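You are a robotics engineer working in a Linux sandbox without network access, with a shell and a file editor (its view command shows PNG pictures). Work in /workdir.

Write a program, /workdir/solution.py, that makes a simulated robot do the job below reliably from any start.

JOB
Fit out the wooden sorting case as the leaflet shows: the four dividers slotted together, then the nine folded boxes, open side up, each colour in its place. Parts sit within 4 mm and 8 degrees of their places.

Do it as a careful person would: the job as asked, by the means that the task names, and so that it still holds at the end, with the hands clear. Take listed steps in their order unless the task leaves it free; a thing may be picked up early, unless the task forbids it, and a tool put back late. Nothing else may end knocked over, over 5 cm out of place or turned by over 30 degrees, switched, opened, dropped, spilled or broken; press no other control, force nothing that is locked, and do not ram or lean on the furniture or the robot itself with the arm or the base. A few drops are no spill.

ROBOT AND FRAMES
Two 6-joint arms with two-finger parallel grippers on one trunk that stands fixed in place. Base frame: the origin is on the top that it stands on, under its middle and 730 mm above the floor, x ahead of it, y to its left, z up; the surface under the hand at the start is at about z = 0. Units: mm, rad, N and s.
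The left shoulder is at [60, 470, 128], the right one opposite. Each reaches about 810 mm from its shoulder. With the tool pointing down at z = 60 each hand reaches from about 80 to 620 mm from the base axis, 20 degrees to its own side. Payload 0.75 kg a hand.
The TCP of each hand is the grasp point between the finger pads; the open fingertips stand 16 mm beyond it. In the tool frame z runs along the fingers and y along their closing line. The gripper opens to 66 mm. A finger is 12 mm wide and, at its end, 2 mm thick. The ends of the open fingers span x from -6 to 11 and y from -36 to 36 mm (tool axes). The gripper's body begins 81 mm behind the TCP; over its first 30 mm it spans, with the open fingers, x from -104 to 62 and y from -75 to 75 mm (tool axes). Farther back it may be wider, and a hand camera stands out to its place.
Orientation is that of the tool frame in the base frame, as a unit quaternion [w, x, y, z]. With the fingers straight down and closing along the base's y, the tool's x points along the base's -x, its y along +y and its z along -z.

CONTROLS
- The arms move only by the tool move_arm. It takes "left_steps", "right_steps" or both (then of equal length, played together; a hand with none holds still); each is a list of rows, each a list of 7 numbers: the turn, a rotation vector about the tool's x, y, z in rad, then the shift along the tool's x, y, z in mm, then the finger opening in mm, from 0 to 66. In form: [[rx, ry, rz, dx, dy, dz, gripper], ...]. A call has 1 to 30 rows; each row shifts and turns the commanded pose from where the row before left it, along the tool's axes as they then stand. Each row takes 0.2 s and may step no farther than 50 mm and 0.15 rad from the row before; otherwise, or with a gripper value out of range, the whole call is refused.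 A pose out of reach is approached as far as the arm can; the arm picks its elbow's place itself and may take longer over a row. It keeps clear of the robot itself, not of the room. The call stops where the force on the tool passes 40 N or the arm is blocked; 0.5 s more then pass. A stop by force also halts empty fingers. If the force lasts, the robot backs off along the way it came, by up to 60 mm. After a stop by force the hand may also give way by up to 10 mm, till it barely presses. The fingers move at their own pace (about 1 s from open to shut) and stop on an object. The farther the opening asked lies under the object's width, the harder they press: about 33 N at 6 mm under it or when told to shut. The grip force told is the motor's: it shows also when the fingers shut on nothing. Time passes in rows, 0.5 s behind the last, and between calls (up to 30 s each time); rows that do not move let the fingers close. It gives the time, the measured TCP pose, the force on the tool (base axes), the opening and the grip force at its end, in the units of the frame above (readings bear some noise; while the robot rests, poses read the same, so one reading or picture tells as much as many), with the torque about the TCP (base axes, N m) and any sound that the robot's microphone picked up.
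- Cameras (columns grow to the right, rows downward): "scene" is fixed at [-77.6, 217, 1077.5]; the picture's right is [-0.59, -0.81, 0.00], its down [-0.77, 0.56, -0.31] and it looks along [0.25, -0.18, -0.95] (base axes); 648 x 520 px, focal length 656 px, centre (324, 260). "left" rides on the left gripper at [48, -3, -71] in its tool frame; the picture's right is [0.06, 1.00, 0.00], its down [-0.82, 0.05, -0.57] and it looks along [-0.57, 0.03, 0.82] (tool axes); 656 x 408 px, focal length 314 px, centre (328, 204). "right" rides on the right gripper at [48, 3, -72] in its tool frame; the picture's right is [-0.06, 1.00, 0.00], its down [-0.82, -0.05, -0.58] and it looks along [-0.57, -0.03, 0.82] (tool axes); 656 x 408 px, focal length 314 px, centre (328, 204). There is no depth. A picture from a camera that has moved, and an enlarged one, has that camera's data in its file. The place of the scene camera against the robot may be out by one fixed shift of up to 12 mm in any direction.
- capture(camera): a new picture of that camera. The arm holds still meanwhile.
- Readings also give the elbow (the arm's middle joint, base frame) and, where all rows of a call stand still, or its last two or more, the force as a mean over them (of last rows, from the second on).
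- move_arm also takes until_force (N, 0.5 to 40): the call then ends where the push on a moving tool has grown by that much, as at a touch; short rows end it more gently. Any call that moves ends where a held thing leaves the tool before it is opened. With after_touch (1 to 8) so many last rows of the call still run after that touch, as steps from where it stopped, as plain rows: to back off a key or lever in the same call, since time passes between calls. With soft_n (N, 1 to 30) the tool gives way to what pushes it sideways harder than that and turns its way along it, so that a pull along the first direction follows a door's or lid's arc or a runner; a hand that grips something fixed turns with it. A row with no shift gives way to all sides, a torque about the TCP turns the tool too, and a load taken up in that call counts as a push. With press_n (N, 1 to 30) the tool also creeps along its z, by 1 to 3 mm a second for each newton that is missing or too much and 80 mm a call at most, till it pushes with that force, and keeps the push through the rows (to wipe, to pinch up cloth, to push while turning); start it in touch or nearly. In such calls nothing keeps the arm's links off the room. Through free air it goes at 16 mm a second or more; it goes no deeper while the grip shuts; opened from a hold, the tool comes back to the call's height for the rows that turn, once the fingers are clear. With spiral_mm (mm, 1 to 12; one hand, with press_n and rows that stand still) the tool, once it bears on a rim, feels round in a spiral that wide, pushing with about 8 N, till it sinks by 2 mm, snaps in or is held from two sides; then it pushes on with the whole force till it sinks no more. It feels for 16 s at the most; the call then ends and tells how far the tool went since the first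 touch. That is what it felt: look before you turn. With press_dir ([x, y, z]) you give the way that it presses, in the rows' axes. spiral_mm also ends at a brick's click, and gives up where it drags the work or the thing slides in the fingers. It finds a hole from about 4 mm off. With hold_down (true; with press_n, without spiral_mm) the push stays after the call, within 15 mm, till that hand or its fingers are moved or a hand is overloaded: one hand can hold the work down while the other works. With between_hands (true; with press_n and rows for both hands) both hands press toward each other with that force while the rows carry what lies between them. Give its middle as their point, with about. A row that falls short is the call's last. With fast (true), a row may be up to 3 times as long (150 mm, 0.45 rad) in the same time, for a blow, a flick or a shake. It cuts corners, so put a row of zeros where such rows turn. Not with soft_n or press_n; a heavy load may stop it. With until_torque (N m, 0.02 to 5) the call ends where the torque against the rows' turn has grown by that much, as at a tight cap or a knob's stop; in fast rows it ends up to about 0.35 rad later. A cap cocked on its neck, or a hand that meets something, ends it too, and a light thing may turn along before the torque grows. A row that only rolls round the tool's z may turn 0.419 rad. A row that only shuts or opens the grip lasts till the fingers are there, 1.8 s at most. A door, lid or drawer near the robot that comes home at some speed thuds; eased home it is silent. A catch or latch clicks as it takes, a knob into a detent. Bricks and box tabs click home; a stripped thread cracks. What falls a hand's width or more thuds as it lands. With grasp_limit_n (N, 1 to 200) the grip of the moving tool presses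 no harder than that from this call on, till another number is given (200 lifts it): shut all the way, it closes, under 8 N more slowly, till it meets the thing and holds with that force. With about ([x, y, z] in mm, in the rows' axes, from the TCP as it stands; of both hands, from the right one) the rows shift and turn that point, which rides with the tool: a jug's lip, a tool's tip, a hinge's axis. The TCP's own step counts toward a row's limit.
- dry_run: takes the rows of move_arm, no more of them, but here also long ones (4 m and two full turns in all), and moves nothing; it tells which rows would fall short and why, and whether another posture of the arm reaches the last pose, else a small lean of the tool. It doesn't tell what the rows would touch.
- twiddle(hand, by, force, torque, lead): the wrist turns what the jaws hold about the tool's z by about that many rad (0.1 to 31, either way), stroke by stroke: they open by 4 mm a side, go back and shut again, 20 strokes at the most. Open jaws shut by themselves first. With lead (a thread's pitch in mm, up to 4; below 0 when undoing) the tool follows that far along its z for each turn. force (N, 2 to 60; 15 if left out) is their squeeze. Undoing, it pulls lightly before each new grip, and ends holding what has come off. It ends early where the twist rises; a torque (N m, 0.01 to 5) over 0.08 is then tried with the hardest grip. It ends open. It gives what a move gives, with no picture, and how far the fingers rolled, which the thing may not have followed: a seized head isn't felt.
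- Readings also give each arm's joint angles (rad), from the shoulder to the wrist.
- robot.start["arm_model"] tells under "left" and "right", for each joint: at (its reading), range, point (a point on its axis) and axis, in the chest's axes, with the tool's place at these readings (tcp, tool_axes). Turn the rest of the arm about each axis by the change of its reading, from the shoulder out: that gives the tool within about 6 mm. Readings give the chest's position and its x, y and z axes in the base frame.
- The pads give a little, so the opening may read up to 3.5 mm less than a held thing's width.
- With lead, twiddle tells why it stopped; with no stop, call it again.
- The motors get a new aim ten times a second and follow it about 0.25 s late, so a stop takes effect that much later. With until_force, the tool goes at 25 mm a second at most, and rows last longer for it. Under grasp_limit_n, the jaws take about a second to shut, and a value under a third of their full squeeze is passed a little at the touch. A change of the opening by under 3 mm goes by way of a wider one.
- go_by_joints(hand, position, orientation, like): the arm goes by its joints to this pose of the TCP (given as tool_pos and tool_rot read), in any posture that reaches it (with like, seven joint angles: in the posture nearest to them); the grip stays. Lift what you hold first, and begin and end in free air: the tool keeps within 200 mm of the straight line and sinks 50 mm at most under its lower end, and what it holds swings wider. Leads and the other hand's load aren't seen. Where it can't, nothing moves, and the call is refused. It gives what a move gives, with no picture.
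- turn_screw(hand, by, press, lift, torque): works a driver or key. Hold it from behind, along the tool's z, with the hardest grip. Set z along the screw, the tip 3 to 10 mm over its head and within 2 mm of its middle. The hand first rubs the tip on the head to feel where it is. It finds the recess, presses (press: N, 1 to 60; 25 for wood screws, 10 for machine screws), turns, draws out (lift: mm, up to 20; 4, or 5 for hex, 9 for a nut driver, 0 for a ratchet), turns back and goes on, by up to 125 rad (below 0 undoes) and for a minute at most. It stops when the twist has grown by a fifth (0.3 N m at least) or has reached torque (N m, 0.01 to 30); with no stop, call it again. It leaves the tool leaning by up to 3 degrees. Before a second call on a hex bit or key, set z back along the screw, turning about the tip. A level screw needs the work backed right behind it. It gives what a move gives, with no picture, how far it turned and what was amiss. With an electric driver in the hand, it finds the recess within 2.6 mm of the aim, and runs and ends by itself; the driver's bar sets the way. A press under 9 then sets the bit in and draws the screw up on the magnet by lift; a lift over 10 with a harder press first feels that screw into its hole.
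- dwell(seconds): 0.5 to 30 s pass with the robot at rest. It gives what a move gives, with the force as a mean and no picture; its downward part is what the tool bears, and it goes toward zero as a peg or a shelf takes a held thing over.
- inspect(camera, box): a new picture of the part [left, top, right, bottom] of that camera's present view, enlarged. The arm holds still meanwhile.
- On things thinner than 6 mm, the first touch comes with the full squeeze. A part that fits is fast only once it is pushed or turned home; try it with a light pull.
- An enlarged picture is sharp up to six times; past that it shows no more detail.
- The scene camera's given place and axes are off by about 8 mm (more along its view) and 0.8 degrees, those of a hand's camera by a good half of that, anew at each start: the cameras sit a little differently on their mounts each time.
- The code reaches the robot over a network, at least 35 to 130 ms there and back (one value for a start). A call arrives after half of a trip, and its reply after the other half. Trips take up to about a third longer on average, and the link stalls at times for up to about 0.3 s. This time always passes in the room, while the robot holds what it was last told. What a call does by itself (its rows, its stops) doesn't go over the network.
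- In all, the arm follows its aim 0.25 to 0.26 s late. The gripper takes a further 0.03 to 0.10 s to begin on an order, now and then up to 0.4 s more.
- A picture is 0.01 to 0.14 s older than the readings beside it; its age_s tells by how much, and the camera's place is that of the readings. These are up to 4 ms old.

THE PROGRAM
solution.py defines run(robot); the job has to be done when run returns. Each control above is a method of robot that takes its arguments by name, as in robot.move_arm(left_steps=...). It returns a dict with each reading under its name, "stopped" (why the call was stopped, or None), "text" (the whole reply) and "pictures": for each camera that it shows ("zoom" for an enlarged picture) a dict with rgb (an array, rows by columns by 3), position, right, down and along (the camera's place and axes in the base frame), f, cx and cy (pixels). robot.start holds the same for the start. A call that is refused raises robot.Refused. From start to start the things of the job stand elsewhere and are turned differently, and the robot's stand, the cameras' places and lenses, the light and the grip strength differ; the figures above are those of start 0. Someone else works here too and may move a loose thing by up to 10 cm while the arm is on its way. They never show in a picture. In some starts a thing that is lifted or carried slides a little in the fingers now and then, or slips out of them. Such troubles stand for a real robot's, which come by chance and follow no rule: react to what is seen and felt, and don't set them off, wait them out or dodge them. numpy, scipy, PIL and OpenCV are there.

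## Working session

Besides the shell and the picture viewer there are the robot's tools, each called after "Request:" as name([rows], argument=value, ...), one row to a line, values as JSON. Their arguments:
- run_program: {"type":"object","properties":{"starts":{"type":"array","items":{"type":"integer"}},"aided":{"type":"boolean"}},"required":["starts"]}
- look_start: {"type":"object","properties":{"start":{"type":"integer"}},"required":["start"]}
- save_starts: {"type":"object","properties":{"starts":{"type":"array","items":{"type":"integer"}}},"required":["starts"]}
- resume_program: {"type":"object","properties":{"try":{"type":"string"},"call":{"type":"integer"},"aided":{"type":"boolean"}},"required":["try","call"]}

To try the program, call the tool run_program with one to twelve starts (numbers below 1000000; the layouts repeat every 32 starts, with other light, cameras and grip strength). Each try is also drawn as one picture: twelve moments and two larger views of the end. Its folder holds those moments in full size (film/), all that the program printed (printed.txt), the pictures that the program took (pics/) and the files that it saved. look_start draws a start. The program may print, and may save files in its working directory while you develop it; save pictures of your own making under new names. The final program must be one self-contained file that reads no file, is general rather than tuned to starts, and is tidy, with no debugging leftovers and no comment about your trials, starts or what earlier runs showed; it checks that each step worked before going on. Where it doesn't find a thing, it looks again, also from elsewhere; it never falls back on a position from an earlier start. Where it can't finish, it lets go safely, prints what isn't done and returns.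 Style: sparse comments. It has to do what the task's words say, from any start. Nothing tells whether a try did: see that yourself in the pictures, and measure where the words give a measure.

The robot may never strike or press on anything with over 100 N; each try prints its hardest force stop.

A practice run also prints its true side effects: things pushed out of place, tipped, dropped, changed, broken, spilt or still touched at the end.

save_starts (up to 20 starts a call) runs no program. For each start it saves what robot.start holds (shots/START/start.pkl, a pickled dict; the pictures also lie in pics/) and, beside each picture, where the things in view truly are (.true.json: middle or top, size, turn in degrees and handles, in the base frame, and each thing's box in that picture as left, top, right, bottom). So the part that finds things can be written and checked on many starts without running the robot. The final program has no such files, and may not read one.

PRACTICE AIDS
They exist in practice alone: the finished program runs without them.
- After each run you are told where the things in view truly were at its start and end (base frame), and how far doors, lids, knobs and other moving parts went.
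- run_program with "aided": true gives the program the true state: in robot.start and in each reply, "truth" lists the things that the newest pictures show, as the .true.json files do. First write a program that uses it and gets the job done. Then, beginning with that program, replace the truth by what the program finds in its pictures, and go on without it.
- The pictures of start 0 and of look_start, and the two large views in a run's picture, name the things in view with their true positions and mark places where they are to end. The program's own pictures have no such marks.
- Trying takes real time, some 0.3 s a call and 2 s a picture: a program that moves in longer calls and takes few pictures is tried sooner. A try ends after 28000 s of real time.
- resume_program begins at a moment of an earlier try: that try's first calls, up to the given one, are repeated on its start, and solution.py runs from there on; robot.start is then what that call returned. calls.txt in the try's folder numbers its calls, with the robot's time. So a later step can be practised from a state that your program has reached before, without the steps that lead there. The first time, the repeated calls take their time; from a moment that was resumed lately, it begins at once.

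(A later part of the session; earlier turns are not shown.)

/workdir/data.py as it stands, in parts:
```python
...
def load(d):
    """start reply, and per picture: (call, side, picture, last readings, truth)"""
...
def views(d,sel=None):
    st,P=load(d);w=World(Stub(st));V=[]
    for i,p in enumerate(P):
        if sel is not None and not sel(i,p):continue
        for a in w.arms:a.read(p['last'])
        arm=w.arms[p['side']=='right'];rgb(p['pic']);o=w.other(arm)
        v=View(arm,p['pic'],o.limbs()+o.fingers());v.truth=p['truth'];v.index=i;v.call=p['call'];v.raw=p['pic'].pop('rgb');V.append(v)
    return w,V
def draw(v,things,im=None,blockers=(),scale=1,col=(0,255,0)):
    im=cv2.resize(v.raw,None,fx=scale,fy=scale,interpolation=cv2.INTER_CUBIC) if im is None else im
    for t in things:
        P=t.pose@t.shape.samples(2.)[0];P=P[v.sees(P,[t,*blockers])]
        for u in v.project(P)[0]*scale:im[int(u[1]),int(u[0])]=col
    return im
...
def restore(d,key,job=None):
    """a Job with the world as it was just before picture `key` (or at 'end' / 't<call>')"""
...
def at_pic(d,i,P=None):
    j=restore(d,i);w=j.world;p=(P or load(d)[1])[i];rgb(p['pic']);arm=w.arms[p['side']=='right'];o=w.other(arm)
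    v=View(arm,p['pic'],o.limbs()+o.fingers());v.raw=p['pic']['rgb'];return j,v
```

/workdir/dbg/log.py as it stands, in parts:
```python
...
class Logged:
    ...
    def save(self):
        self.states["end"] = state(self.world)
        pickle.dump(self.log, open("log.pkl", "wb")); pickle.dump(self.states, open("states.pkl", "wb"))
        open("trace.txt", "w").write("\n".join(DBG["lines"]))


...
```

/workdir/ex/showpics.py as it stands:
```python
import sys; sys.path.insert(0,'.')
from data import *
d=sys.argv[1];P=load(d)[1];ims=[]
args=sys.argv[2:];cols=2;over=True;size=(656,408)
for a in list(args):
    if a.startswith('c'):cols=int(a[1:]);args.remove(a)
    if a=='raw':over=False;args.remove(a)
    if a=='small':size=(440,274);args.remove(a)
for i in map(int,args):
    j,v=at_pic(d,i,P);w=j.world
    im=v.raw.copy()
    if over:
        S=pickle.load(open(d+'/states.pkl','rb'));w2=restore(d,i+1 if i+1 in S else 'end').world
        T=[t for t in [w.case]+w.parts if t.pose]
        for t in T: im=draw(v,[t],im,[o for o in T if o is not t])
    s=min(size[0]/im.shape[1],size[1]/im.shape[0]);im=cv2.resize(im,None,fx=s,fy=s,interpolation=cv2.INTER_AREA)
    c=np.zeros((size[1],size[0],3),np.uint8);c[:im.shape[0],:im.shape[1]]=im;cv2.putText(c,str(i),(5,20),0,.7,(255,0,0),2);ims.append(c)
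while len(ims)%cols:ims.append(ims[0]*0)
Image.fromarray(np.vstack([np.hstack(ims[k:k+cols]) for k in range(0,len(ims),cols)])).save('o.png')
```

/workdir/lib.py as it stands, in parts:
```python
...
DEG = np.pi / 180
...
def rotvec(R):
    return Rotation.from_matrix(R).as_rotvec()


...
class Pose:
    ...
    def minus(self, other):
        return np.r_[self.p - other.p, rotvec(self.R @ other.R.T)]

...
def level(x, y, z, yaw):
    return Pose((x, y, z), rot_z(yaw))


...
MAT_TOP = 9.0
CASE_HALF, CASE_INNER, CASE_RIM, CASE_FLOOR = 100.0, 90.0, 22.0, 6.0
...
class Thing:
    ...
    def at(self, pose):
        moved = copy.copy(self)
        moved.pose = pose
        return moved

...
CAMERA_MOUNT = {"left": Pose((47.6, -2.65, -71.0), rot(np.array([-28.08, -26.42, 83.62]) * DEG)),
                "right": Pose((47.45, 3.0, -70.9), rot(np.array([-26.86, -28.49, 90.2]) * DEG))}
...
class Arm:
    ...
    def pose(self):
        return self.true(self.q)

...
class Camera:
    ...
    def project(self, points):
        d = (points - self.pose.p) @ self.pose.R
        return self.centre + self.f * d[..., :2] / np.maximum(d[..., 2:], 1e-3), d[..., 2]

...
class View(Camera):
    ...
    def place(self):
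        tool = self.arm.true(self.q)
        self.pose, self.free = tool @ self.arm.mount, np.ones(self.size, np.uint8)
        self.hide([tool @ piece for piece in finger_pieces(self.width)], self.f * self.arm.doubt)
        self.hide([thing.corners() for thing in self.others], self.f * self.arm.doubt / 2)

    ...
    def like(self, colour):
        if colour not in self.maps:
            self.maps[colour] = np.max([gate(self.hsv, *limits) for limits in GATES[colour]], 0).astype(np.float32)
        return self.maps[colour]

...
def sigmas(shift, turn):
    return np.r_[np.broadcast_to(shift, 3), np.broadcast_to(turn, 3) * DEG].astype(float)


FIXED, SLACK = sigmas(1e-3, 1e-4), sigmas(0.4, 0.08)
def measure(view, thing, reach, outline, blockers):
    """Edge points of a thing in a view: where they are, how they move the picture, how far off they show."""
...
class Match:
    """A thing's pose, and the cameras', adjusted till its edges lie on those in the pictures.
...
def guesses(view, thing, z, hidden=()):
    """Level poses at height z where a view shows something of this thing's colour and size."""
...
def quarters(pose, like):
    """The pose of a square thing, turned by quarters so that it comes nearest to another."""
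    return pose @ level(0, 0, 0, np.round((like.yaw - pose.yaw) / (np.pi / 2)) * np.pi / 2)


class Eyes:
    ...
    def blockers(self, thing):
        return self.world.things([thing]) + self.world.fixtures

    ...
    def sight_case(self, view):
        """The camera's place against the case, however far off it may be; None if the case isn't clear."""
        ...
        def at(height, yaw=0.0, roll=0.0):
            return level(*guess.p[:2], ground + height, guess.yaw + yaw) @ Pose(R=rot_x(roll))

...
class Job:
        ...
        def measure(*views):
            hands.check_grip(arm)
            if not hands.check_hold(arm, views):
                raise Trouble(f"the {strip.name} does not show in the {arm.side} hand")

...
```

View /workdir/o.png

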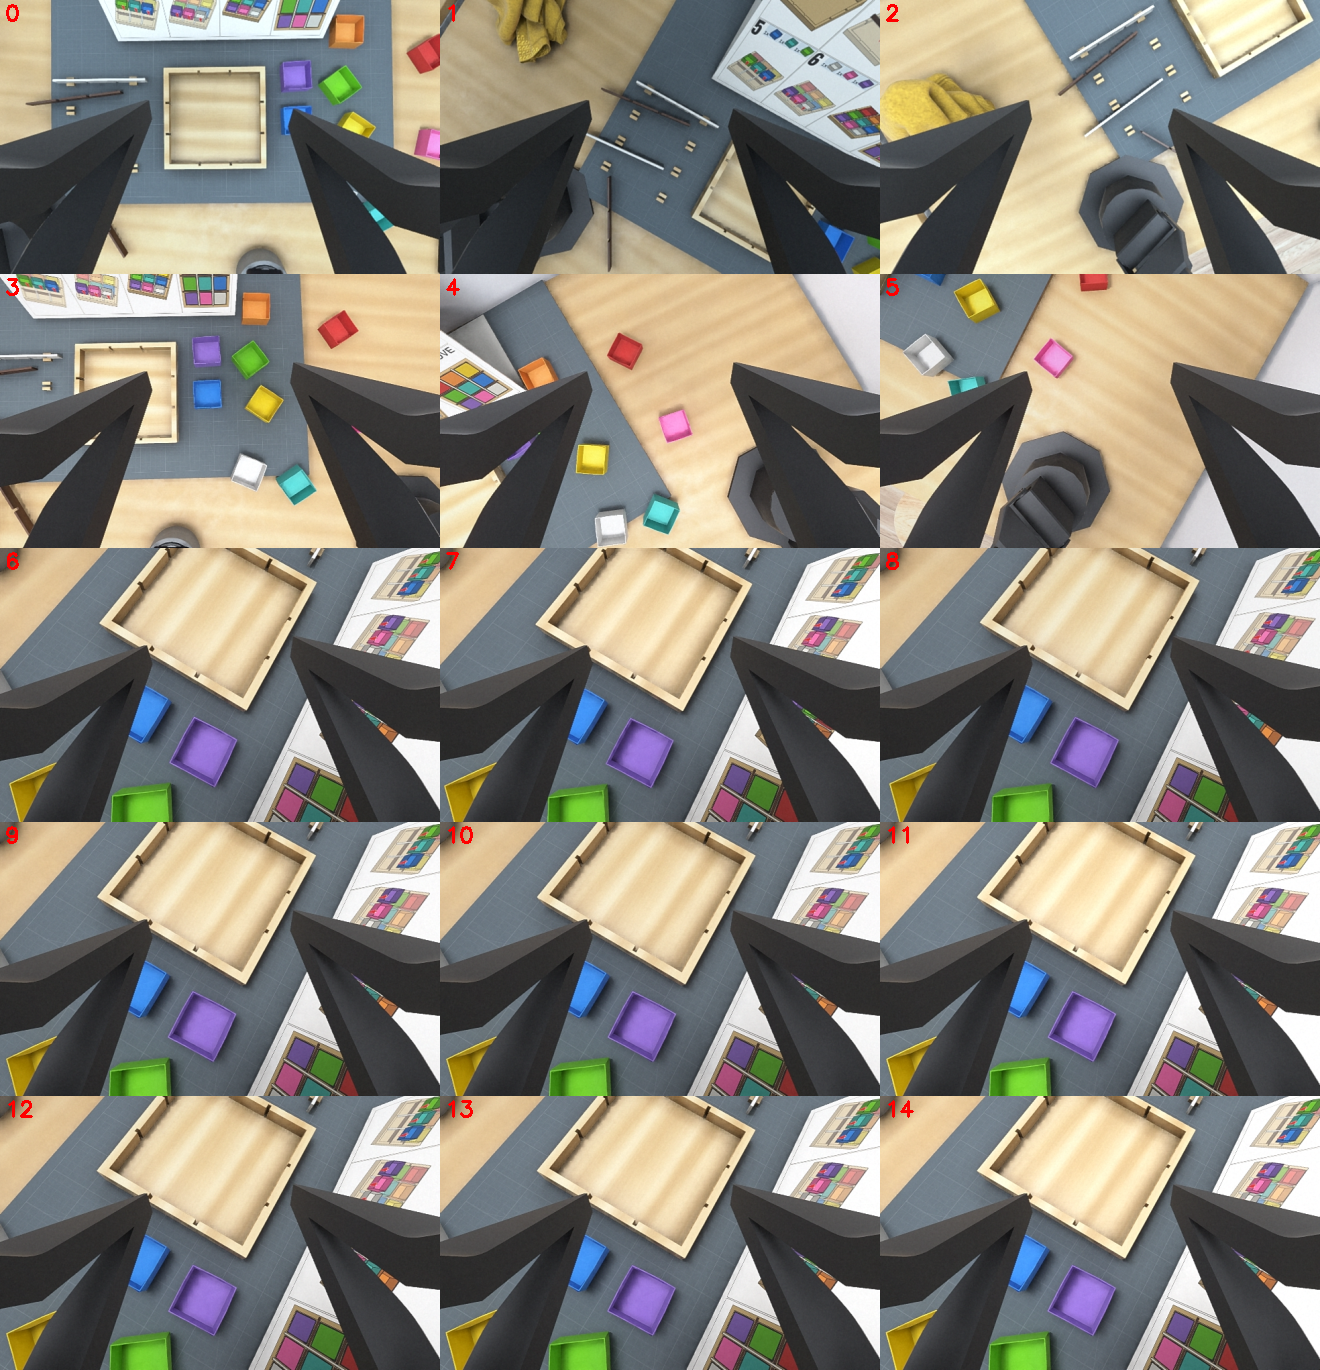

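```bash
cd /workdir && cat > ex/dbg2.py <<'E'
import sys; sys.path.insert(0,'.')
from data import *
d='runs/016_start2'
P=load(d)[1]
for i in (3,6):
    j,v=at_pic(d,i,P);w=j.world;e=j.eyes
    a=v.arm
    print(i,a.gains,a.doubt,a.mount.p,rotvec(a.mount.R@CAMERA_MOUNT[a.side].R.T)/DEG,a.offsets/DEG)
    print('case',w.case.pose and w.case.pose.p)
    g=guesses(v,w.case,MAT_TOP+CASE_RIM-4);print([(x.p,x.yaw/DEG) for x in g])
    m=e.sight_case(v);print(m and (m.support,m.count))
j,v=at_pic(d,6,P);w=j.world
im=draw(v,[w.case],scale=2)
im[cv2.resize(v.free,None,fx=2,fy=2)==0]//=2
wood=cv2.resize((v.like('wood')*255).astype(np.uint8),None,fx=2,fy=2)
Image.fromarray(np.vstack([im,np.dstack([wood]*3)])[::1]).resize((984,1224)).save('o.png')
E
python ex/dbg2.py
```

```text
3 [1. 1. 1.] 0.08 [ 47.45   3.   -70.9 ] [0. 0. 0.] [0. 0. 0. 0. 0. 0.]
case [317.71 109.81   9.  ]
[(array([315., 105.,  27.]), np.float64(0.0)), (array([ 40., -95.,  27.]), np.float64(0.0)), (array([ 420., -345.,   27.]), np.float64(0.0))]
None
6 [1.01 1.   0.99] 0.014 [ 46.71   3.11 -71.48] [ 0.17 -0.2   0.28] [0. 0. 0. 0. 0. 0.]
case [317.71 109.81   9.  ]
[(array([310., 110.,  27.]), np.float64(0.0)), (array([265., 110.,  27.]), np.float64(0.0)), (array([355., 115.,  27.]), np.float64(5.0))]
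None
```

View /workdir/o.png

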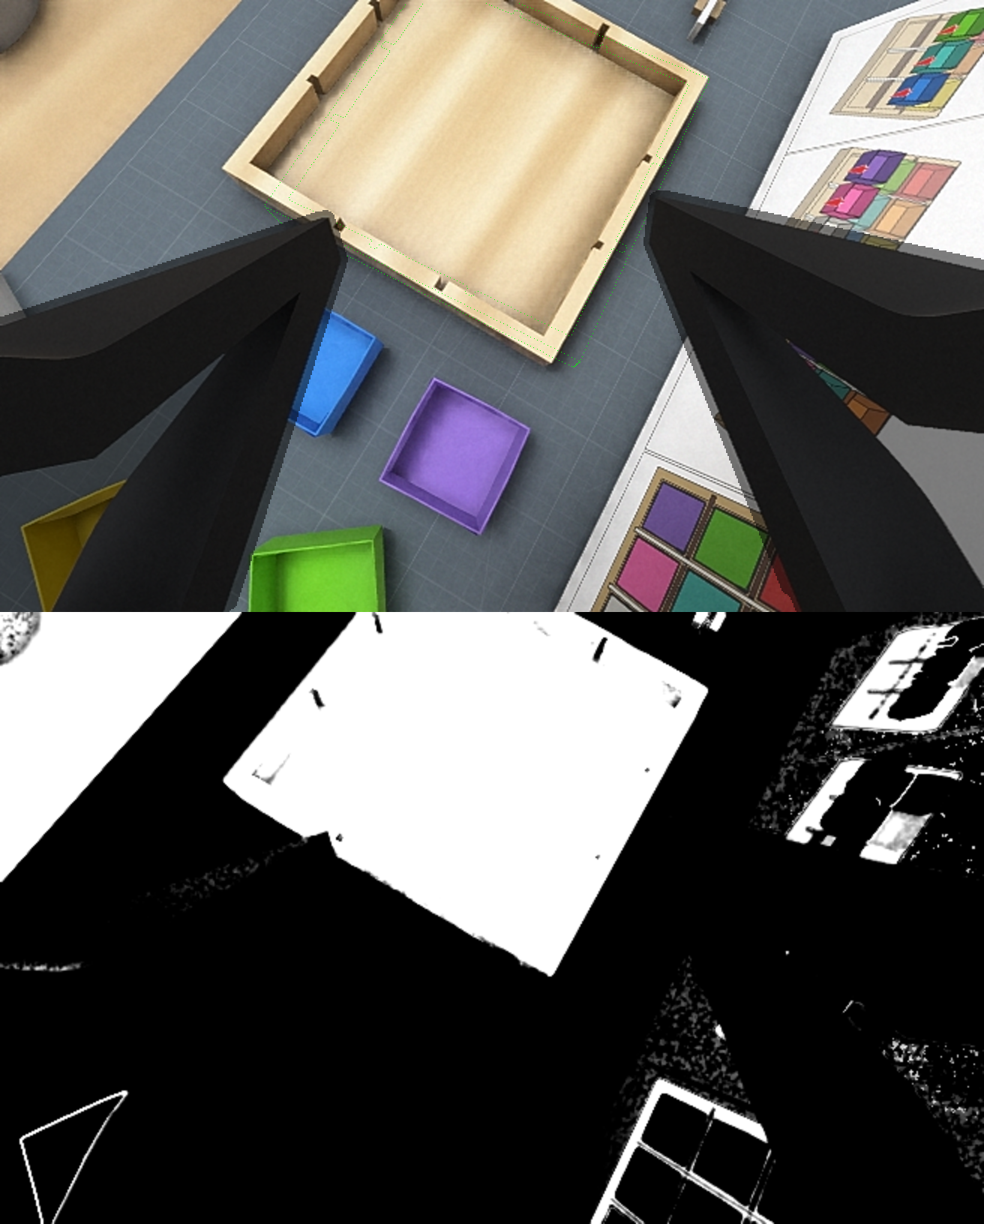

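```bash
cd /workdir && cat > ex/dbg2.py <<'E'
import sys; sys.path.insert(0,'.')
from data import *
import lib
d='runs/016_start2'
P=load(d)[1]
M=lib.Match
for i in (0,3,6):
    j,v=at_pic(d,i if i else 0,P);w=j.world;e=j.eyes
    if i<6:
        j6=restore(d,6);k=v.arm.side=='right';a6=j6.world.arms[k];v.arm.gains=a6.gains;v.arm.doubt=a6.doubt;v.arm.mount=a6.mount;v.place()
    L=[]
    class R(M):
        def __init__(s,*a,**k):
            super().__init__(*a,**k);L.append(s)
    lib.Match=R
    m=e.sight_case(v)
    lib.Match=M
    print(i,[(round(x.support,2),x.count) for x in L])
    b=max(L,key=lambda x:x.merit)
v2=b.views[0];v2.raw=v.raw
pts,gr,off,wt=measure(v2,b.thing,1.5,False,())
im=cv2.resize(v.raw,None,fx=3,fy=3,interpolation=cv2.INTER_CUBIC)
for u,h in zip(v2.project(pts)[0]*3,b.hits): cv2.circle(im,(int(u[0]),int(u[1])),2,(0,255,0) if h>.7 else (255,0,0) if h<.3 else (0,0,255),-1)
Image.fromarray(im[:800,380:1500]).save('o.png')
E
python ex/dbg2.py
```

```text
0 [(np.float64(0.92), 236), (np.float64(0.92), 236), (np.float64(0.43), 271), (np.float64(0.4), 271), (np.float64(0.42), 192), (np.float64(0.39), 197), (np.float64(0.63), 236), (np.float64(0.92), 236), (np.float64(0.58), 236), (np.float64(0.92), 236), (np.float64(0.92), 236), (np.float64(0.92), 236), (np.float64(0.65), 236), (np.float64(0.92), 236), (np.float64(0.68), 236), (np.float64(0.63), 236), (np.float64(0.92), 236), (np.float64(0.58), 236), (np.float64(0.92), 236), (np.float64(0.92), 236), (np.float64(0.92), 236), (np.float64(0.65), 236), (np.float64(0.92), 236), (np.float64(0.68), 236)]
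3 [(np.float64(0.78), 178), (np.float64(0.78), 178), (np.float64(0.49), 209), (np.float64(0.49), 209), (np.float64(0.22), 166), (np.float64(0.15), 172), (np.float64(0.78), 178), (np.float64(0.79), 178), (np.float64(0.63), 178), (np.float64(0.79), 178), (np.float64(0.52), 178), (np.float64(0.63), 179), (np.float64(0.79), 178), (np.float64(0.59), 202), (np.float64(0.51), 180), (np.float64(0.59), 178), (np.float64(0.59), 180), (np.float64(0.63), 178), (np.float64(0.79), 178), (np.float64(0.52), 178), (np.float64(0.63), 179), (np.float64(0.79), 178), (np.float64(0.58), 202), (np.float64(0.51), 180), (np.float64(0.61), 178), (np.float64(0.51), 188)]
6 [(np.float64(0.52), 292), (np.float64(0.5), 301), (np.float64(0.56), 287), (np.float64(0.32), 275), (np.float64(0.46), 286), (np.float64(0.18), 303), (np.float64(0.51), 290), (np.float64(0.49), 351), (np.float64(0.3), 320), (np.float64(0.46), 271), (np.float64(0.21), 329), (np.float64(0.46), 287), (np.float64(0.56), 280), (np.float64(0.4), 332), (np.float64(0.52), 296), (np.float64(0.55), 289), (np.float64(0.42), 300), (np.float64(0.3), 320), (np.float64(0.46), 271), (np.float64(0.21), 329), (np.float64(0.46), 287), (np.float64(0.56), 280), (np.float64(0.4), 332), (np.float64(0.52), 296), (np.float64(0.55), 289), (np.float64(0.42), 300)]
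```

View /workdir/o.png

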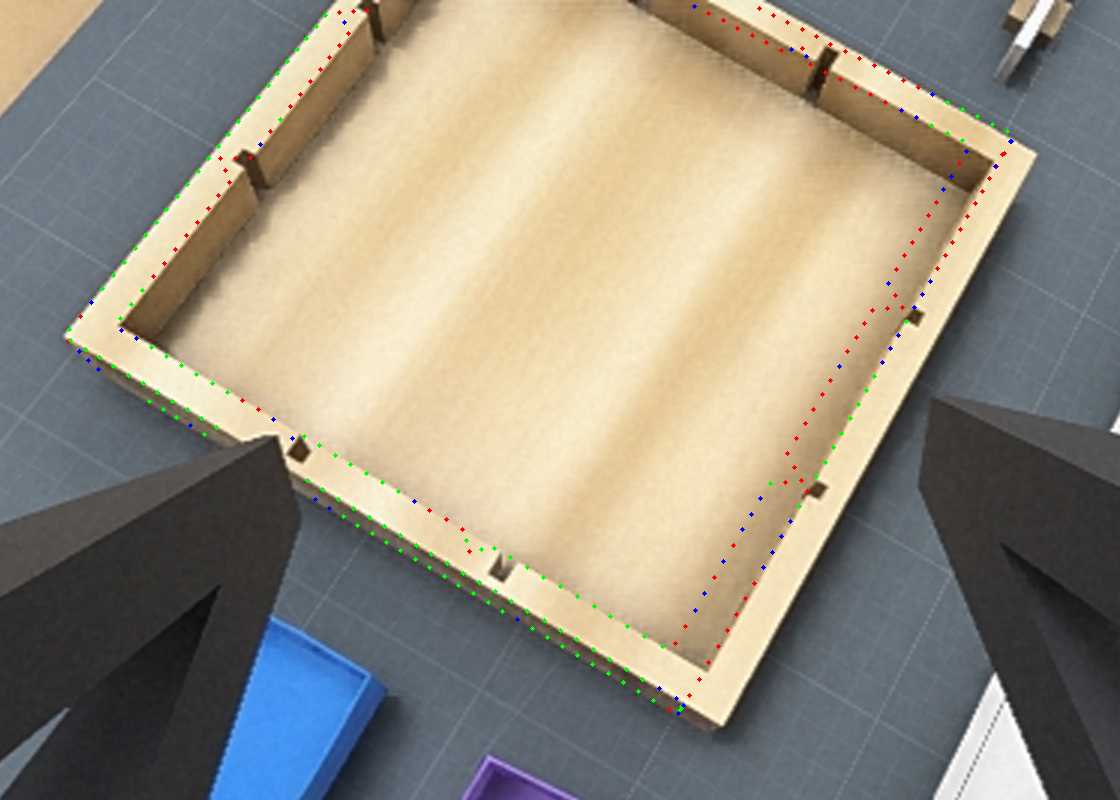

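```bash
cd /workdir && cat > ex/dbg2.py <<'E'
import sys; sys.path.insert(0,'.')
from data import *
d='runs/016_start2'
P=load(d)[1]
j,v=at_pic(d,6,P);w=j.world;e=j.eyes
print(w.leaflet.pose and (w.leaflet.pose.p,w.leaflet.pose.yaw/DEG), w.mat.pose.p, v.f, v.centre)
g=guesses(v,w.case,MAT_TOP+CASE_RIM-4)[0]
pl=quarters(level(*g.p[:2],MAT_TOP,g.yaw),w.case.pose)
ims=[]
for ol,ed in (((20,),()),((20,12,6),()),((20,20,12,12,6,6),()),((20,20,12,12,6,6),(4,3,2,1.5))):
    m=Match(w.case.at(pl),[v],FIXED,sigmas(25,4),e.blockers(w.case),ol,ed)
    print(m.support,m.count,m.views[0].pose.minus(v.pose)*[1,1,1,57,57,57])
    v2=m.views[0]
    pts,gr,off,wt=measure(v2,m.thing,6,not ed,e.blockers(w.case))
    im=cv2.resize(v.raw,None,fx=1.6,fy=1.6,interpolation=cv2.INTER_CUBIC)
    for u,h in zip(v2.project(pts)[0]*1.6,wt): cv2.circle(im,(int(u[0]),int(u[1])),2,(0,255,0) if h>.7 else (255,0,0),-1)
    ims.append(im[:420,200:800])
Image.fromarray(np.vstack([np.hstack(ims[:2]),np.hstack(ims[2:])])).save('o.png')
E
python ex/dbg2.py
```

```text
(array([476.42, 111.57,  14.02]), np.float64(6.068208213109348)) [411.44 101.41  -0.05] 313.9 [328. 204.]
0.7600438910219169 93 [-3.69 10.73 -4.27 -2.01 -0.61  0.1 ]
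0.7442698888109724 89 [-13.94  26.13  12.36  -5.68  -2.72  -0.22]
0.959156218099818 85 [-24.46   3.56 -12.4   -0.04  -5.5   -0.28]
0.9170905456233757 284 [-24.98   7.56  -9.11  -0.79  -5.86  -0.08]
```

View /workdir/o.png

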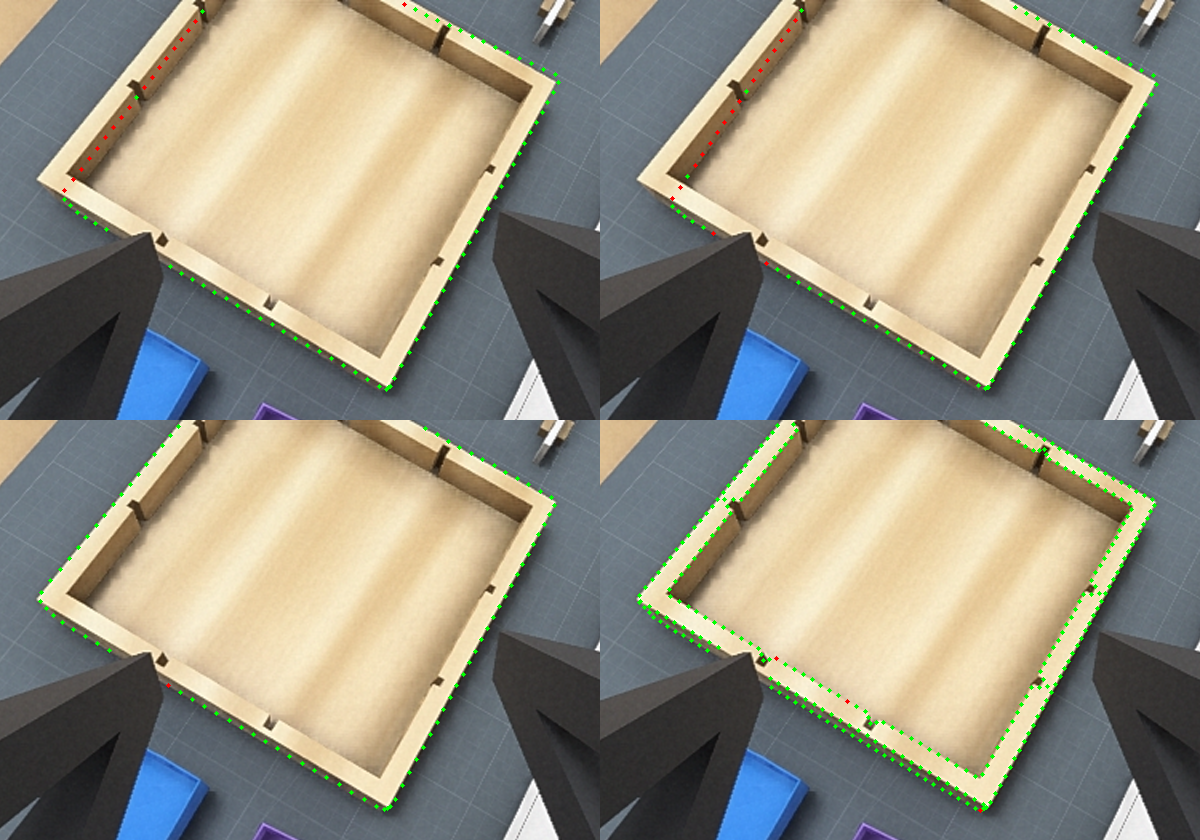

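```bash
cd /workdir && cat > tr.sh <<'E'
#!/bin/bash
# tr.sh RUN [sed-range]
sed 's/ cpu[0-9]*//; s/ \. / /; s/ -> - / /; s/^ *//' runs/$1/trace.txt | cut -c1-140 | sed -n "${2:-p}"
E
chmod +x tr.sh; ./tr.sh 016_start5 | grep -n "fit \|!\|inspect" | head -40;  ./tr.sh 016_start5 '/> fit orange/,/> fit yellow/p' | head -50
```

```text
15:74.8 c44 p17 > fit dark divider
40:144.6 c78 p26 > fit dark divider
90:372.4 c209 p47 > fit white divider
109:407.8 c228 p53 ! slot_in the white divider does not show in the left hand
118:423.8 c235 p56 ! slot_in the white divider does not show in the left hand
152:525.5 c294 p66 > fit white divider
169:558.4 c313 p72 ! slot_in the case has moved
188:632.9 c358 p80 > fit red box
205:664.7 c374 p83 > fit orange box
222:686.8 c388 p86 > fit yellow box
241:729.8 c411 p90 > fit green box
258:760.2 c426 p93 > fit teal box
273:783.4 c441 p96 ! drop_in the teal box is not seen to sit in its cell
294:811.1 c459 p100 > fit blue box
313:836.2 c476 p104 > fit purple box
330:863.0 c491 p107 > fit pink box
347:885.9 c505 p110 > fit white box
366:919.2 c524 p114 > inspect
389:925.6 c528 p116 > fit dark divider
394:928.3 c530 p117 ! route no hand can get at the dark divider
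395:928.3 c530 p117 ! pick no hand can get at the dark divider
401:937.6 c533 p118 ! route no hand can get at the dark divider
402:937.6 c533 p118 ! pick no hand can get at the dark divider
413:982.3 c554 p127 ! locate the dark divider is not to be seen
423:990.8 c560 p130 ! route no hand can get at the dark divider
424:990.8 c560 p130 ! pick no hand can get at the dark divider
430:996.4 c562 p131 ! route no hand can get at the dark divider
431:996.4 c562 p131 ! pick no hand can get at the dark divider
437:1001.6 c564 p132 ! route no hand can get at the dark divider
438:1001.6 c564 p132 ! pick no hand can get at the dark divider
449:1050.0 c586 p141 ! locate the dark divider is not to be seen
455:1055.2 c588 p142 ! route no hand can get at the dark divider
456:1055.2 c588 p142 ! pick no hand can get at the dark divider
464:1061.9 c592 p144 ! route no hand can get at the dark divider
465:1061.9 c592 p144 ! pick no hand can get at the dark divider
471:1067.4 c594 p145 ! route no hand can get at the dark divider
472:1067.4 c594 p145 ! pick no hand can get at the dark divider
479:1072.2 c596 p146 ! route no hand can get at the dark divider
480:1072.2 c596 p146 ! pick no hand can get at the dark divider
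486:1077.5 c598 p147 ! route no hand can get at the dark divider
664.7 c374 p83 > fit orange box
664.7 c374 p83 > pick orange box .
664.7 c374 p83 route orange box -> plan 2.8 right g0.6 open66 (274.3 51.1 27.8 y-3.9 t1) 
668.0 c376 p84 track orange box -> True (416.3 -268.5 21.7 y31.6 t1)
669.9 c377 p84 settle right (416.8 -268.1 67.0 y-58.5 t169) 1.3 [-1.  -0.8 -0. ]
671.6 c378 p84 slide right (416.5 -268.3 43.0 y-58.5 t169) [ 0.8 -0.9  1.4]
673.2 c379 p84 shut right orange box 53.0 w52.2 (3.3 0.0 22.5 y-90.0 t169)
675.6 c380 p84 slide right (417.8 -267.8 108.5 y-58.7 t169) 10 [0.3 0.2 1.2]
675.6 c380 p84 > drop_in right (0.0 61.3 19.5 y0.0 t0)
678.0 c382 p85 check_hold right -> True (3.5 -0.5 21.3 y-89.8 t167) in case (-1.9 59.4 77.3 y0.1 t2)
678.0 c382 p85 track case -> True (271.0 -9.9 8.7 y-3.8 t0)
679.9 c383 p85 settle right (275.2 50.1 81.8 y-93.6 t167) 0.9 6 [-0.1 -0.9  2. ]
681.7 c384 p85 slide right (275.2 50.1 52.3 y-93.6 t167) [ 1.3 -0.   1.4]
685.4 c386 p85 slide right (278.2 50.0 118.6 y-93.8 t167) 10 [0.  0.1 0.2]
686.8 c388 p86 track case -> True (271.3 -9.7 8.7 y-3.7 t0)
686.8 c388 p86 track orange box -> True (276.6 51.2 27.4 y-3.5 t0)
686.8 c388 p86 is_home orange box -> True (1.3 61.2 19.5 y-0.0 t0)
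686.8 c388 p86 > fit yellow box
```

```bash
cd /workdir && ./tr.sh 016_start5 '222,390p'; python ex/showpics.py runs/016_start5 raw small c3 86 89 90 93 96 97 100 114 115
```

```text
686.8 c388 p86 > fit yellow box
686.8 c388 p86 > pick yellow box .
686.8 c388 p86 route yellow box -> plan 3.9 right g0.6 open66 (336.5 47.4 28.2 y-3.7 t0) 
690.3 c390 p87 track yellow box -> True (212.4 -283.9 24.4 y85.1 t2)
694.0 c392 p87 settle right (212.7 -282.4 69.8 y-5.3 t168) 1.3 [-0.2  0.4  0.5]
695.7 c393 p87 slide right (212.6 -283.2 45.8 y-5.3 t168) [-1.3 -1.6 -0.4]
697.5 c394 p87 shut right yellow box 53.0 w52.2 (5.3 -0.0 20.2 y-90.0 t168)
699.8 c395 p87 slide right (211.3 -282.7 108.7 y-5.4 t168) 10 [-0.9 -1.7  0.2]
699.8 c395 p87 > drop_in right (61.3 61.3 19.5 y0.0 t0)
703.3 c397 p88 check_hold right -> True (4.8 -0.4 21.3 y-90.1 t166) in case (62.1 58.6 73.5 y-0.5 t3)
703.3 c397 p88 track case -> False (271.3 -9.7 8.7 y-3.7 t0)
703.3 c397 p88 > locate case left
712.5 c401 p89 track case -> True (270.8 -11.2 7.6 y-3.9 t0)
722.2 c406 p89 settle right (336.6 45.7 80.7 y-94.0 t167) 0.9 6 [ 0.3 -0.6  0.3]
724.0 c407 p89 slide right (336.6 45.7 51.2 y-94.0 t167) [ 1.1 -0.5 -0.6]
728.0 c409 p89 slide right (339.3 45.4 115.8 y-94.0 t167) 10 [-0.5 -0.7 -3.4]
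729.8 c411 p90 track case -> True (271.4 -9.6 8.1 y-3.8 t0)
729.8 c411 p90 track yellow box -> True (337.5 45.5 27.6 y-3.7 t1)
729.8 c411 p90 is_home yellow box -> True (62.2 59.4 19.5 y0.0 t0)
729.8 c411 p90 > fit green box
729.8 c411 p90 > pick green box .
729.8 c411 p90 route green box -> plan 1.5 right g0.0 open66 (210.3 -5.7 27.8 y-3.8 t0) 
733.6 c413 p91 track green box -> True (509.0 -445.8 12.6 y16.5 t1)
735.4 c414 p91 settle right (507.8 -442.8 57.6 y-73.5 t179) 1.3 [ 0.7 -0.2  0.4]
737.2 c415 p91 slide right (508.0 -442.7 33.6 y-73.5 t179) [-0.  -0.3  0.2]
738.9 c416 p91 shut right green box 53.0 w52.2 (3.1 -0.0 21.2 y-90.0 t180)
741.3 c417 p91 slide right (506.8 -443.2 96.4 y-73.4 t180) 10 [-0.9 -0.5  0.5]
741.3 c417 p91 > drop_in right (-61.3 0.0 19.5 y0.0 t0)
751.4 c420 p92 check_hold right -> True (2.7 -0.2 18.7 y-89.5 t178) in case (-63.6 0.0 75.5 y-0.1 t2)
751.4 c420 p92 track case -> True (270.7 -9.9 8.5 y-4.0 t0)
753.3 c421 p92 settle right (209.7 -3.3 78.8 y-93.5 t178) 0.9 6 [-0.7  0.6 -0.9]
755.0 c422 p92 slide right (209.7 -3.3 49.3 y-93.5 t178) [-0.6 -0.1  1.4]
758.8 c424 p92 slide right (210.2 -3.4 115.6 y-93.3 t179) 10 [-0.2  0.1  1.6]
760.2 c426 p93 track case -> True (270.8 -10.3 8.8 y-3.8 t0)
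760.2 c426 p93 track green box -> True (209.2 -7.1 31.2 y-3.5 t2)
760.2 c426 p93 is_home green box -> True (-61.8 -0.9 19.5 y0.0 t0)
760.2 c426 p93 > fit teal box
760.2 c426 p93 > pick teal box .
760.2 c426 p93 route teal box -> plan 1.6 right g0.0 open66 (270.8 -10.3 28.3 y86.2 t0) 
762.7 c428 p94 track teal box -> True (133.6 -231.5 17.9 y72.4 t8)
764.6 c429 p94 settle right (128.5 -226.9 62.5 y-107.6 t172) 1.3 [0.6 0.2 0.6]
766.4 c430 p94 slide right (131.7 -227.9 38.8 y-107.6 t172) [ 0.2 -0.2  0. ]
767.9 c431 p94 shut right teal box 53.0 w52.5 (3.3 0.0 21.0 y-180.0 t180)
770.3 c432 p94 slide right (123.7 -225.8 102.2 y-107.7 t172) 10 [1.9 1.  0.4]
770.3 c432 p94 > drop_in right (0.0 0.0 19.5 y90.0 t0)
772.4 c434 p95 check_hold right -> True (2.7 -0.9 19.5 y178.8 t178) in case (2.9 -1.2 76.5 y90.9 t2)
772.4 c434 p95 track case -> True (271.3 -9.8 8.7 y-3.9 t0)
776.1 c436 p95 settle right (271.4 -6.9 79.7 y-95.0 t178) 0.9 6 [0.2 0.4 0.2]
777.9 c437 p95 slide right (271.4 -6.9 50.2 y-95.0 t178) [-0.1 -0.3  0.4]
782.0 c439 p95 slide right (274.1 -7.6 115.3 y-95.0 t178) 10 [-0.9 -0.4 -2.8]
783.4 c441 p96 track case -> False (271.3 -9.8 8.7 y-3.9 t0)
783.4 c441 p96 ! drop_in the teal box is not seen to sit in its cell
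783.4 c441 p96 > recover teal box
783.4 c441 p96 > locate teal box
784.6 c443 p97 track teal box -> True (271.8 -12.5 34.5 y85.9 t2)
784.6 c443 p97 is_home teal box -> False (0.7 -2.6 25.8 y89.8 t2)
784.6 c443 p97 > pick teal box .
784.6 c443 p97 route teal box -> plan 3.0 left g0.0 open66 (271.3 -9.8 28.2 y86.1 t0) 
792.2 c446 p98 track teal box -> True (269.6 -11.2 29.6 y85.8 t1)
794.1 c447 p98 settle left (272.9 -10.5 74.6 y175.8 t179) 1.3 [0.6 0.1 0.2]
795.8 c448 p98 slide left (272.8 -11.0 50.6 y175.8 t179) [-0.1  0.6  8. ]
797.5 c449 p98 shut left teal box 53.0 w52.5 (3.3 -0.0 29.0 y90.0 t180)
799.9 c450 p98 slide left (272.5 -9.0 120.8 y175.9 t179) 10 [-1.5  1.1 -1.6]
799.9 c450 p98 > drop_in left (0.0 0.0 19.5 y90.0 t0)
800.6 c452 p99 check_hold left -> True (1.3 -0.1 28.2 y89.8 t177) in case (0.1 2.2 75.2 y90.2 t3)
800.6 c452 p99 track case -> True (271.7 -10.8 7.9 y-3.8 t0)
804.5 c454 p99 settle left (272.2 -10.1 87.6 y175.9 t178) 0.9 6 [0.1 0.3 0.2]
806.3 c455 p99 slide left (272.2 -10.1 58.1 y175.9 t178) [ 1.  -0.7  0.4]
810.0 c457 p99 slide left (272.6 -9.3 123.5 y176.0 t178) 10 [-0.3  0.6 -3. ]
811.1 c459 p100 track case -> True (271.6 -10.7 7.8 y-3.9 t0)
811.1 c459 p100 track teal box -> True (272.1 -11.4 29.4 y86.3 t3)
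811.1 c459 p100 is_home teal box -> True (0.4 -0.7 19.5 y90.0 t0)
811.1 c459 p100 > fit blue box
811.1 c459 p100 > pick blue box .
811.1 c459 p100 route blue box -> plan 3.2 left g0.6 open66 (332.9 -14.8 27.2 y-3.9 t0) 
813.3 c461 p101 track blue box -> True (438.2 33.4 22.1 y41.5 t1)
815.2 c462 p101 settle left (438.2 33.0 67.4 y131.4 t169) 1.3 [ 0.3  0.6 -0.7]
816.8 c463 p101 slide left (438.3 33.1 43.4 y131.4 t169) [ 0.7 -0.  -0.4]
818.3 c464 p101 shut left blue box 53.0 w52.2 (4.6 -0.0 20.4 y90.0 t168)
820.6 c465 p101 slide left (437.2 33.2 105.7 y131.5 t170) 10 [-0.9 -0.   1. ]
820.6 c465 p101 > drop_in left (61.3 0.0 19.5 y0.0 t0)
822.6 c467 p102 check_hold left -> True (3.4 0.0 21.1 y90.0 t169) in case (59.1 -1.7 73.0 y-0.3 t1)
822.6 c467 p102 track case -> False (271.6 -10.7 7.8 y-3.9 t0)
822.6 c467 p102 > locate case right
825.8 c469 p103 track case -> True (271.0 -9.6 8.8 y-3.9 t1)
829.7 c471 p103 settle left (332.0 -13.3 81.5 y86.2 t169) 0.9 6 [ 0.5 -0.4  0.9]
831.4 c472 p103 slide left (332.0 -13.3 52.0 y86.2 t169) [ 0.2 -0.3  0.8]
835.3 c474 p103 slide left (331.3 -13.5 117.8 y86.2 t169) 10 [-1.1  0.8 -2.7]
836.2 c476 p104 track case -> True (271.0 -11.5 8.4 y-3.9 t0)
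836.2 c476 p104 track blue box -> True (332.8 -13.9 28.1 y-3.7 t2)
836.2 c476 p104 is_home blue box -> True (61.8 1.8 19.5 y0.0 t0)
836.2 c476 p104 > fit purple box
836.2 c476 p104 > pick purple box .
836.2 c476 p104 route purple box -> plan 1.5 right g0.0 open66 (205.7 -68.6 27.8 y-3.9 t0) 
844.9 c479 p105 track purple box -> True (400.0 -184.7 20.0 y14.4 t2)
846.8 c480 p105 settle right (400.3 -181.2 65.0 y-75.6 t178) 1.3 [-0.   0.3  0.9]
848.5 c481 p105 slide right (399.7 -181.4 41.1 y-75.6 t178) [-0.7 -0.5  1.2]
850.3 c482 p105 shut right purple box 53.0 w52.2 (3.1 -0.0 22.2 y-90.0 t180)
852.7 c483 p105 slide right (401.2 -182.5 106.0 y-75.6 t178) 10 [ 0.4  0.4 -0.5]
852.7 c483 p105 > drop_in right (-61.3 -61.3 19.5 y0.0 t0)
854.5 c485 p106 check_hold right -> True (2.3 -0.9 19.6 y-89.5 t177) in case (-60.2 -60.1 78.1 y-0.1 t3)
854.5 c485 p106 track case -> True (270.9 -9.9 8.5 y-3.9 t0)
856.4 c486 p106 settle right (205.5 -65.2 79.3 y-93.4 t177) 0.9 6 [-0.8 -0.2 -0. ]
858.1 c487 p106 slide right (205.5 -65.2 49.8 y-93.4 t177) [-0.1 -0.   0.6]
861.7 c489 p106 slide right (207.5 -65.2 115.3 y-93.5 t177) 10 [ 0.3 -0.1  0.2]
863.0 c491 p107 track case -> True (270.7 -10.1 8.8 y-3.8 t0)
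863.0 c491 p107 track purple box -> True (205.8 -68.4 30.5 y-3.6 t1)
863.0 c491 p107 is_home purple box -> True (-61.0 -62.5 19.5 y0.0 t0)
863.0 c491 p107 > fit pink box
863.0 c491 p107 > pick pink box .
863.0 c491 p107 route pink box -> plan 1.5 right g0.0 open66 (266.7 -71.3 28.2 y86.2 t0) 
866.2 c493 p108 track pink box -> True (328.5 -449.9 11.3 y80.5 t0)
868.1 c494 p108 settle right (329.3 -446.7 56.4 y-99.5 t180) 1.3 [ 0.5 -0.   1.2]
869.8 c495 p108 slide right (329.2 -446.7 32.4 y-99.5 t180) [ 0.7 -0.8  0.1]
871.6 c496 p108 shut right pink box 53.0 w52.2 (2.7 0.0 21.1 y-180.0 t180)
873.9 c497 p108 slide right (329.6 -447.7 95.2 y-99.2 t179) 10 [ 1.  -0.8  1.1]
873.9 c497 p108 > drop_in right (0.0 -61.3 19.5 y90.0 t0)
876.5 c499 p109 check_hold right -> True (2.0 -0.5 16.9 y-179.1 t178) in case (-0.3 -63.1 80.0 y89.1 t3)
876.5 c499 p109 track case -> True (271.2 -9.8 8.8 y-3.9 t0)
878.5 c500 p109 settle right (267.3 -69.4 77.2 y-93.0 t177) 0.9 6 [ 0.5 -0.5  0.4]
880.4 c501 p109 slide right (267.3 -69.4 47.7 y-93.0 t177) [2.6 0.  1.3]
884.1 c503 p109 slide right (270.9 -68.6 114.3 y-93.1 t178) 10 [-0.2  0.6 -0.6]
885.9 c505 p110 track case -> True (271.0 -10.2 8.8 y-3.8 t0)
885.9 c505 p110 track pink box -> True (270.1 -73.4 33.2 y86.8 t2)
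885.9 c505 p110 is_home pink box -> True (2.0 -63.1 19.5 y90.0 t0)
885.9 c505 p110 > fit white box
885.9 c505 p110 > pick white box .
885.9 c505 p110 route white box -> plan 1.6 right g0.0 open66 (328.2 -75.5 28.0 y86.2 t0) 
891.4 c507 p111 track white box -> True (499.6 -294.3 23.3 y24.5 t1)
895.0 c509 p111 settle right (500.6 -297.8 68.3 y114.5 t179) 1.3 [ 0.8 -0.9  2.3]
896.8 c510 p111 slide right (500.8 -297.7 44.3 y114.5 t179) [ 0.3 -1.1 -1.1]
898.7 c511 p111 shut right white box 53.0 w52.2 (4.5 0.0 19.9 y90.0 t180)
901.1 c512 p111 slide right (500.4 -299.0 106.8 y114.3 t179) 10 [-0.2 -0.  -2.9]
901.1 c512 p111 > drop_in right (61.3 -61.3 19.5 y90.0 t0)
903.7 c514 p112 check_hold right -> True (3.6 0.1 19.4 y89.7 t179) in case (61.1 -59.8 74.1 y90.5 t2)
903.7 c514 p112 track case -> False (271.0 -10.2 8.8 y-3.8 t0)
903.7 c514 p112 > locate case left
906.9 c516 p113 track case -> True (271.4 -10.9 7.6 y-3.8 t0)
912.2 c519 p113 settle right (331.6 -76.3 78.8 y175.9 t178) 0.9 6 [-0.8  0.1  0.3]
914.0 c520 p113 slide right (331.6 -76.3 49.3 y175.9 t178) [-0.3  1.1  0.1]
917.8 c522 p113 slide right (330.9 -75.2 114.3 y175.9 t179) 10 [ 1.1 -1.4 -0.6]
919.2 c524 p114 track case -> True (270.7 -10.4 10.8 y-4.0 t1)
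919.2 c524 p114 track white box -> True (327.3 -76.5 30.0 y85.6 t3)
919.2 c524 p114 is_home white box -> True (60.6 -62.1 19.5 y90.0 t0)
919.2 c524 p114 > inspect
919.2 c524 p114 > locate case
922.4 c526 p115 track case -> False (270.7 -10.4 10.8 y-4.0 t1)
922.4 c526 p115 find case -> False (270.7 -10.4 10.8 y-4.0 t1)
925.6 c528 p116 track case -> True (271.0 -10.9 10.5 y-3.8 t1)
925.6 c528 p116 track red box -> True (215.7 49.3 41.3 y85.5 t3)
925.6 c528 p116 is_home red box -> False (-59.5 56.3 30.3 y89.3 t3)
925.6 c528 p116 track orange box -> True (275.1 49.7 38.6 y-1.4 t160)
925.6 c528 p116 is_home orange box -> False (-0.2 60.7 28.2 y2.5 t160)
925.6 c528 p116 track yellow box -> True (336.0 43.6 29.5 y-3.8 t1)
925.6 c528 p116 is_home yellow box -> True (61.0 59.3 19.5 y-0.0 t0)
925.6 c528 p116 track green box -> True (210.1 -11.9 45.9 y-2.8 t5)
925.6 c528 p116 is_home green box -> False (-61.1 -5.1 34.8 y1.0 t4)
925.6 c528 p116 track teal box -> True (270.3 -10.6 34.7 y86.9 t9)
925.6 c528 p116 is_home teal box -> False (-0.9 0.2 24.2 y90.8 t9)
925.6 c528 p116 track blue box -> True (330.6 -12.5 33.9 y-2.8 t9)
925.6 c528 p116 is_home blue box -> False (59.3 2.3 24.0 y1.1 t9)
925.6 c528 p116 track purple box -> True (208.1 -67.9 46.3 y-3.8 t9)
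925.6 c528 p116 is_home purple box -> False (-59.3 -61.1 35.1 y0.0 t9)
925.6 c528 p116 track pink box -> True (264.6 -72.3 51.5 y86.6 t171)
925.6 c528 p116 is_home pink box -> False (-2.7 -61.7 40.9 y90.5 t171)
925.6 c528 p116 track white box -> True (324.8 -76.4 36.5 y86.1 t2)
925.6 c528 p116 is_home white box -> False (57.8 -61.8 26.5 y89.9 t2)
925.6 c528 p116 > fit dark divider
925.6 c528 p116 > locate dark divider
```

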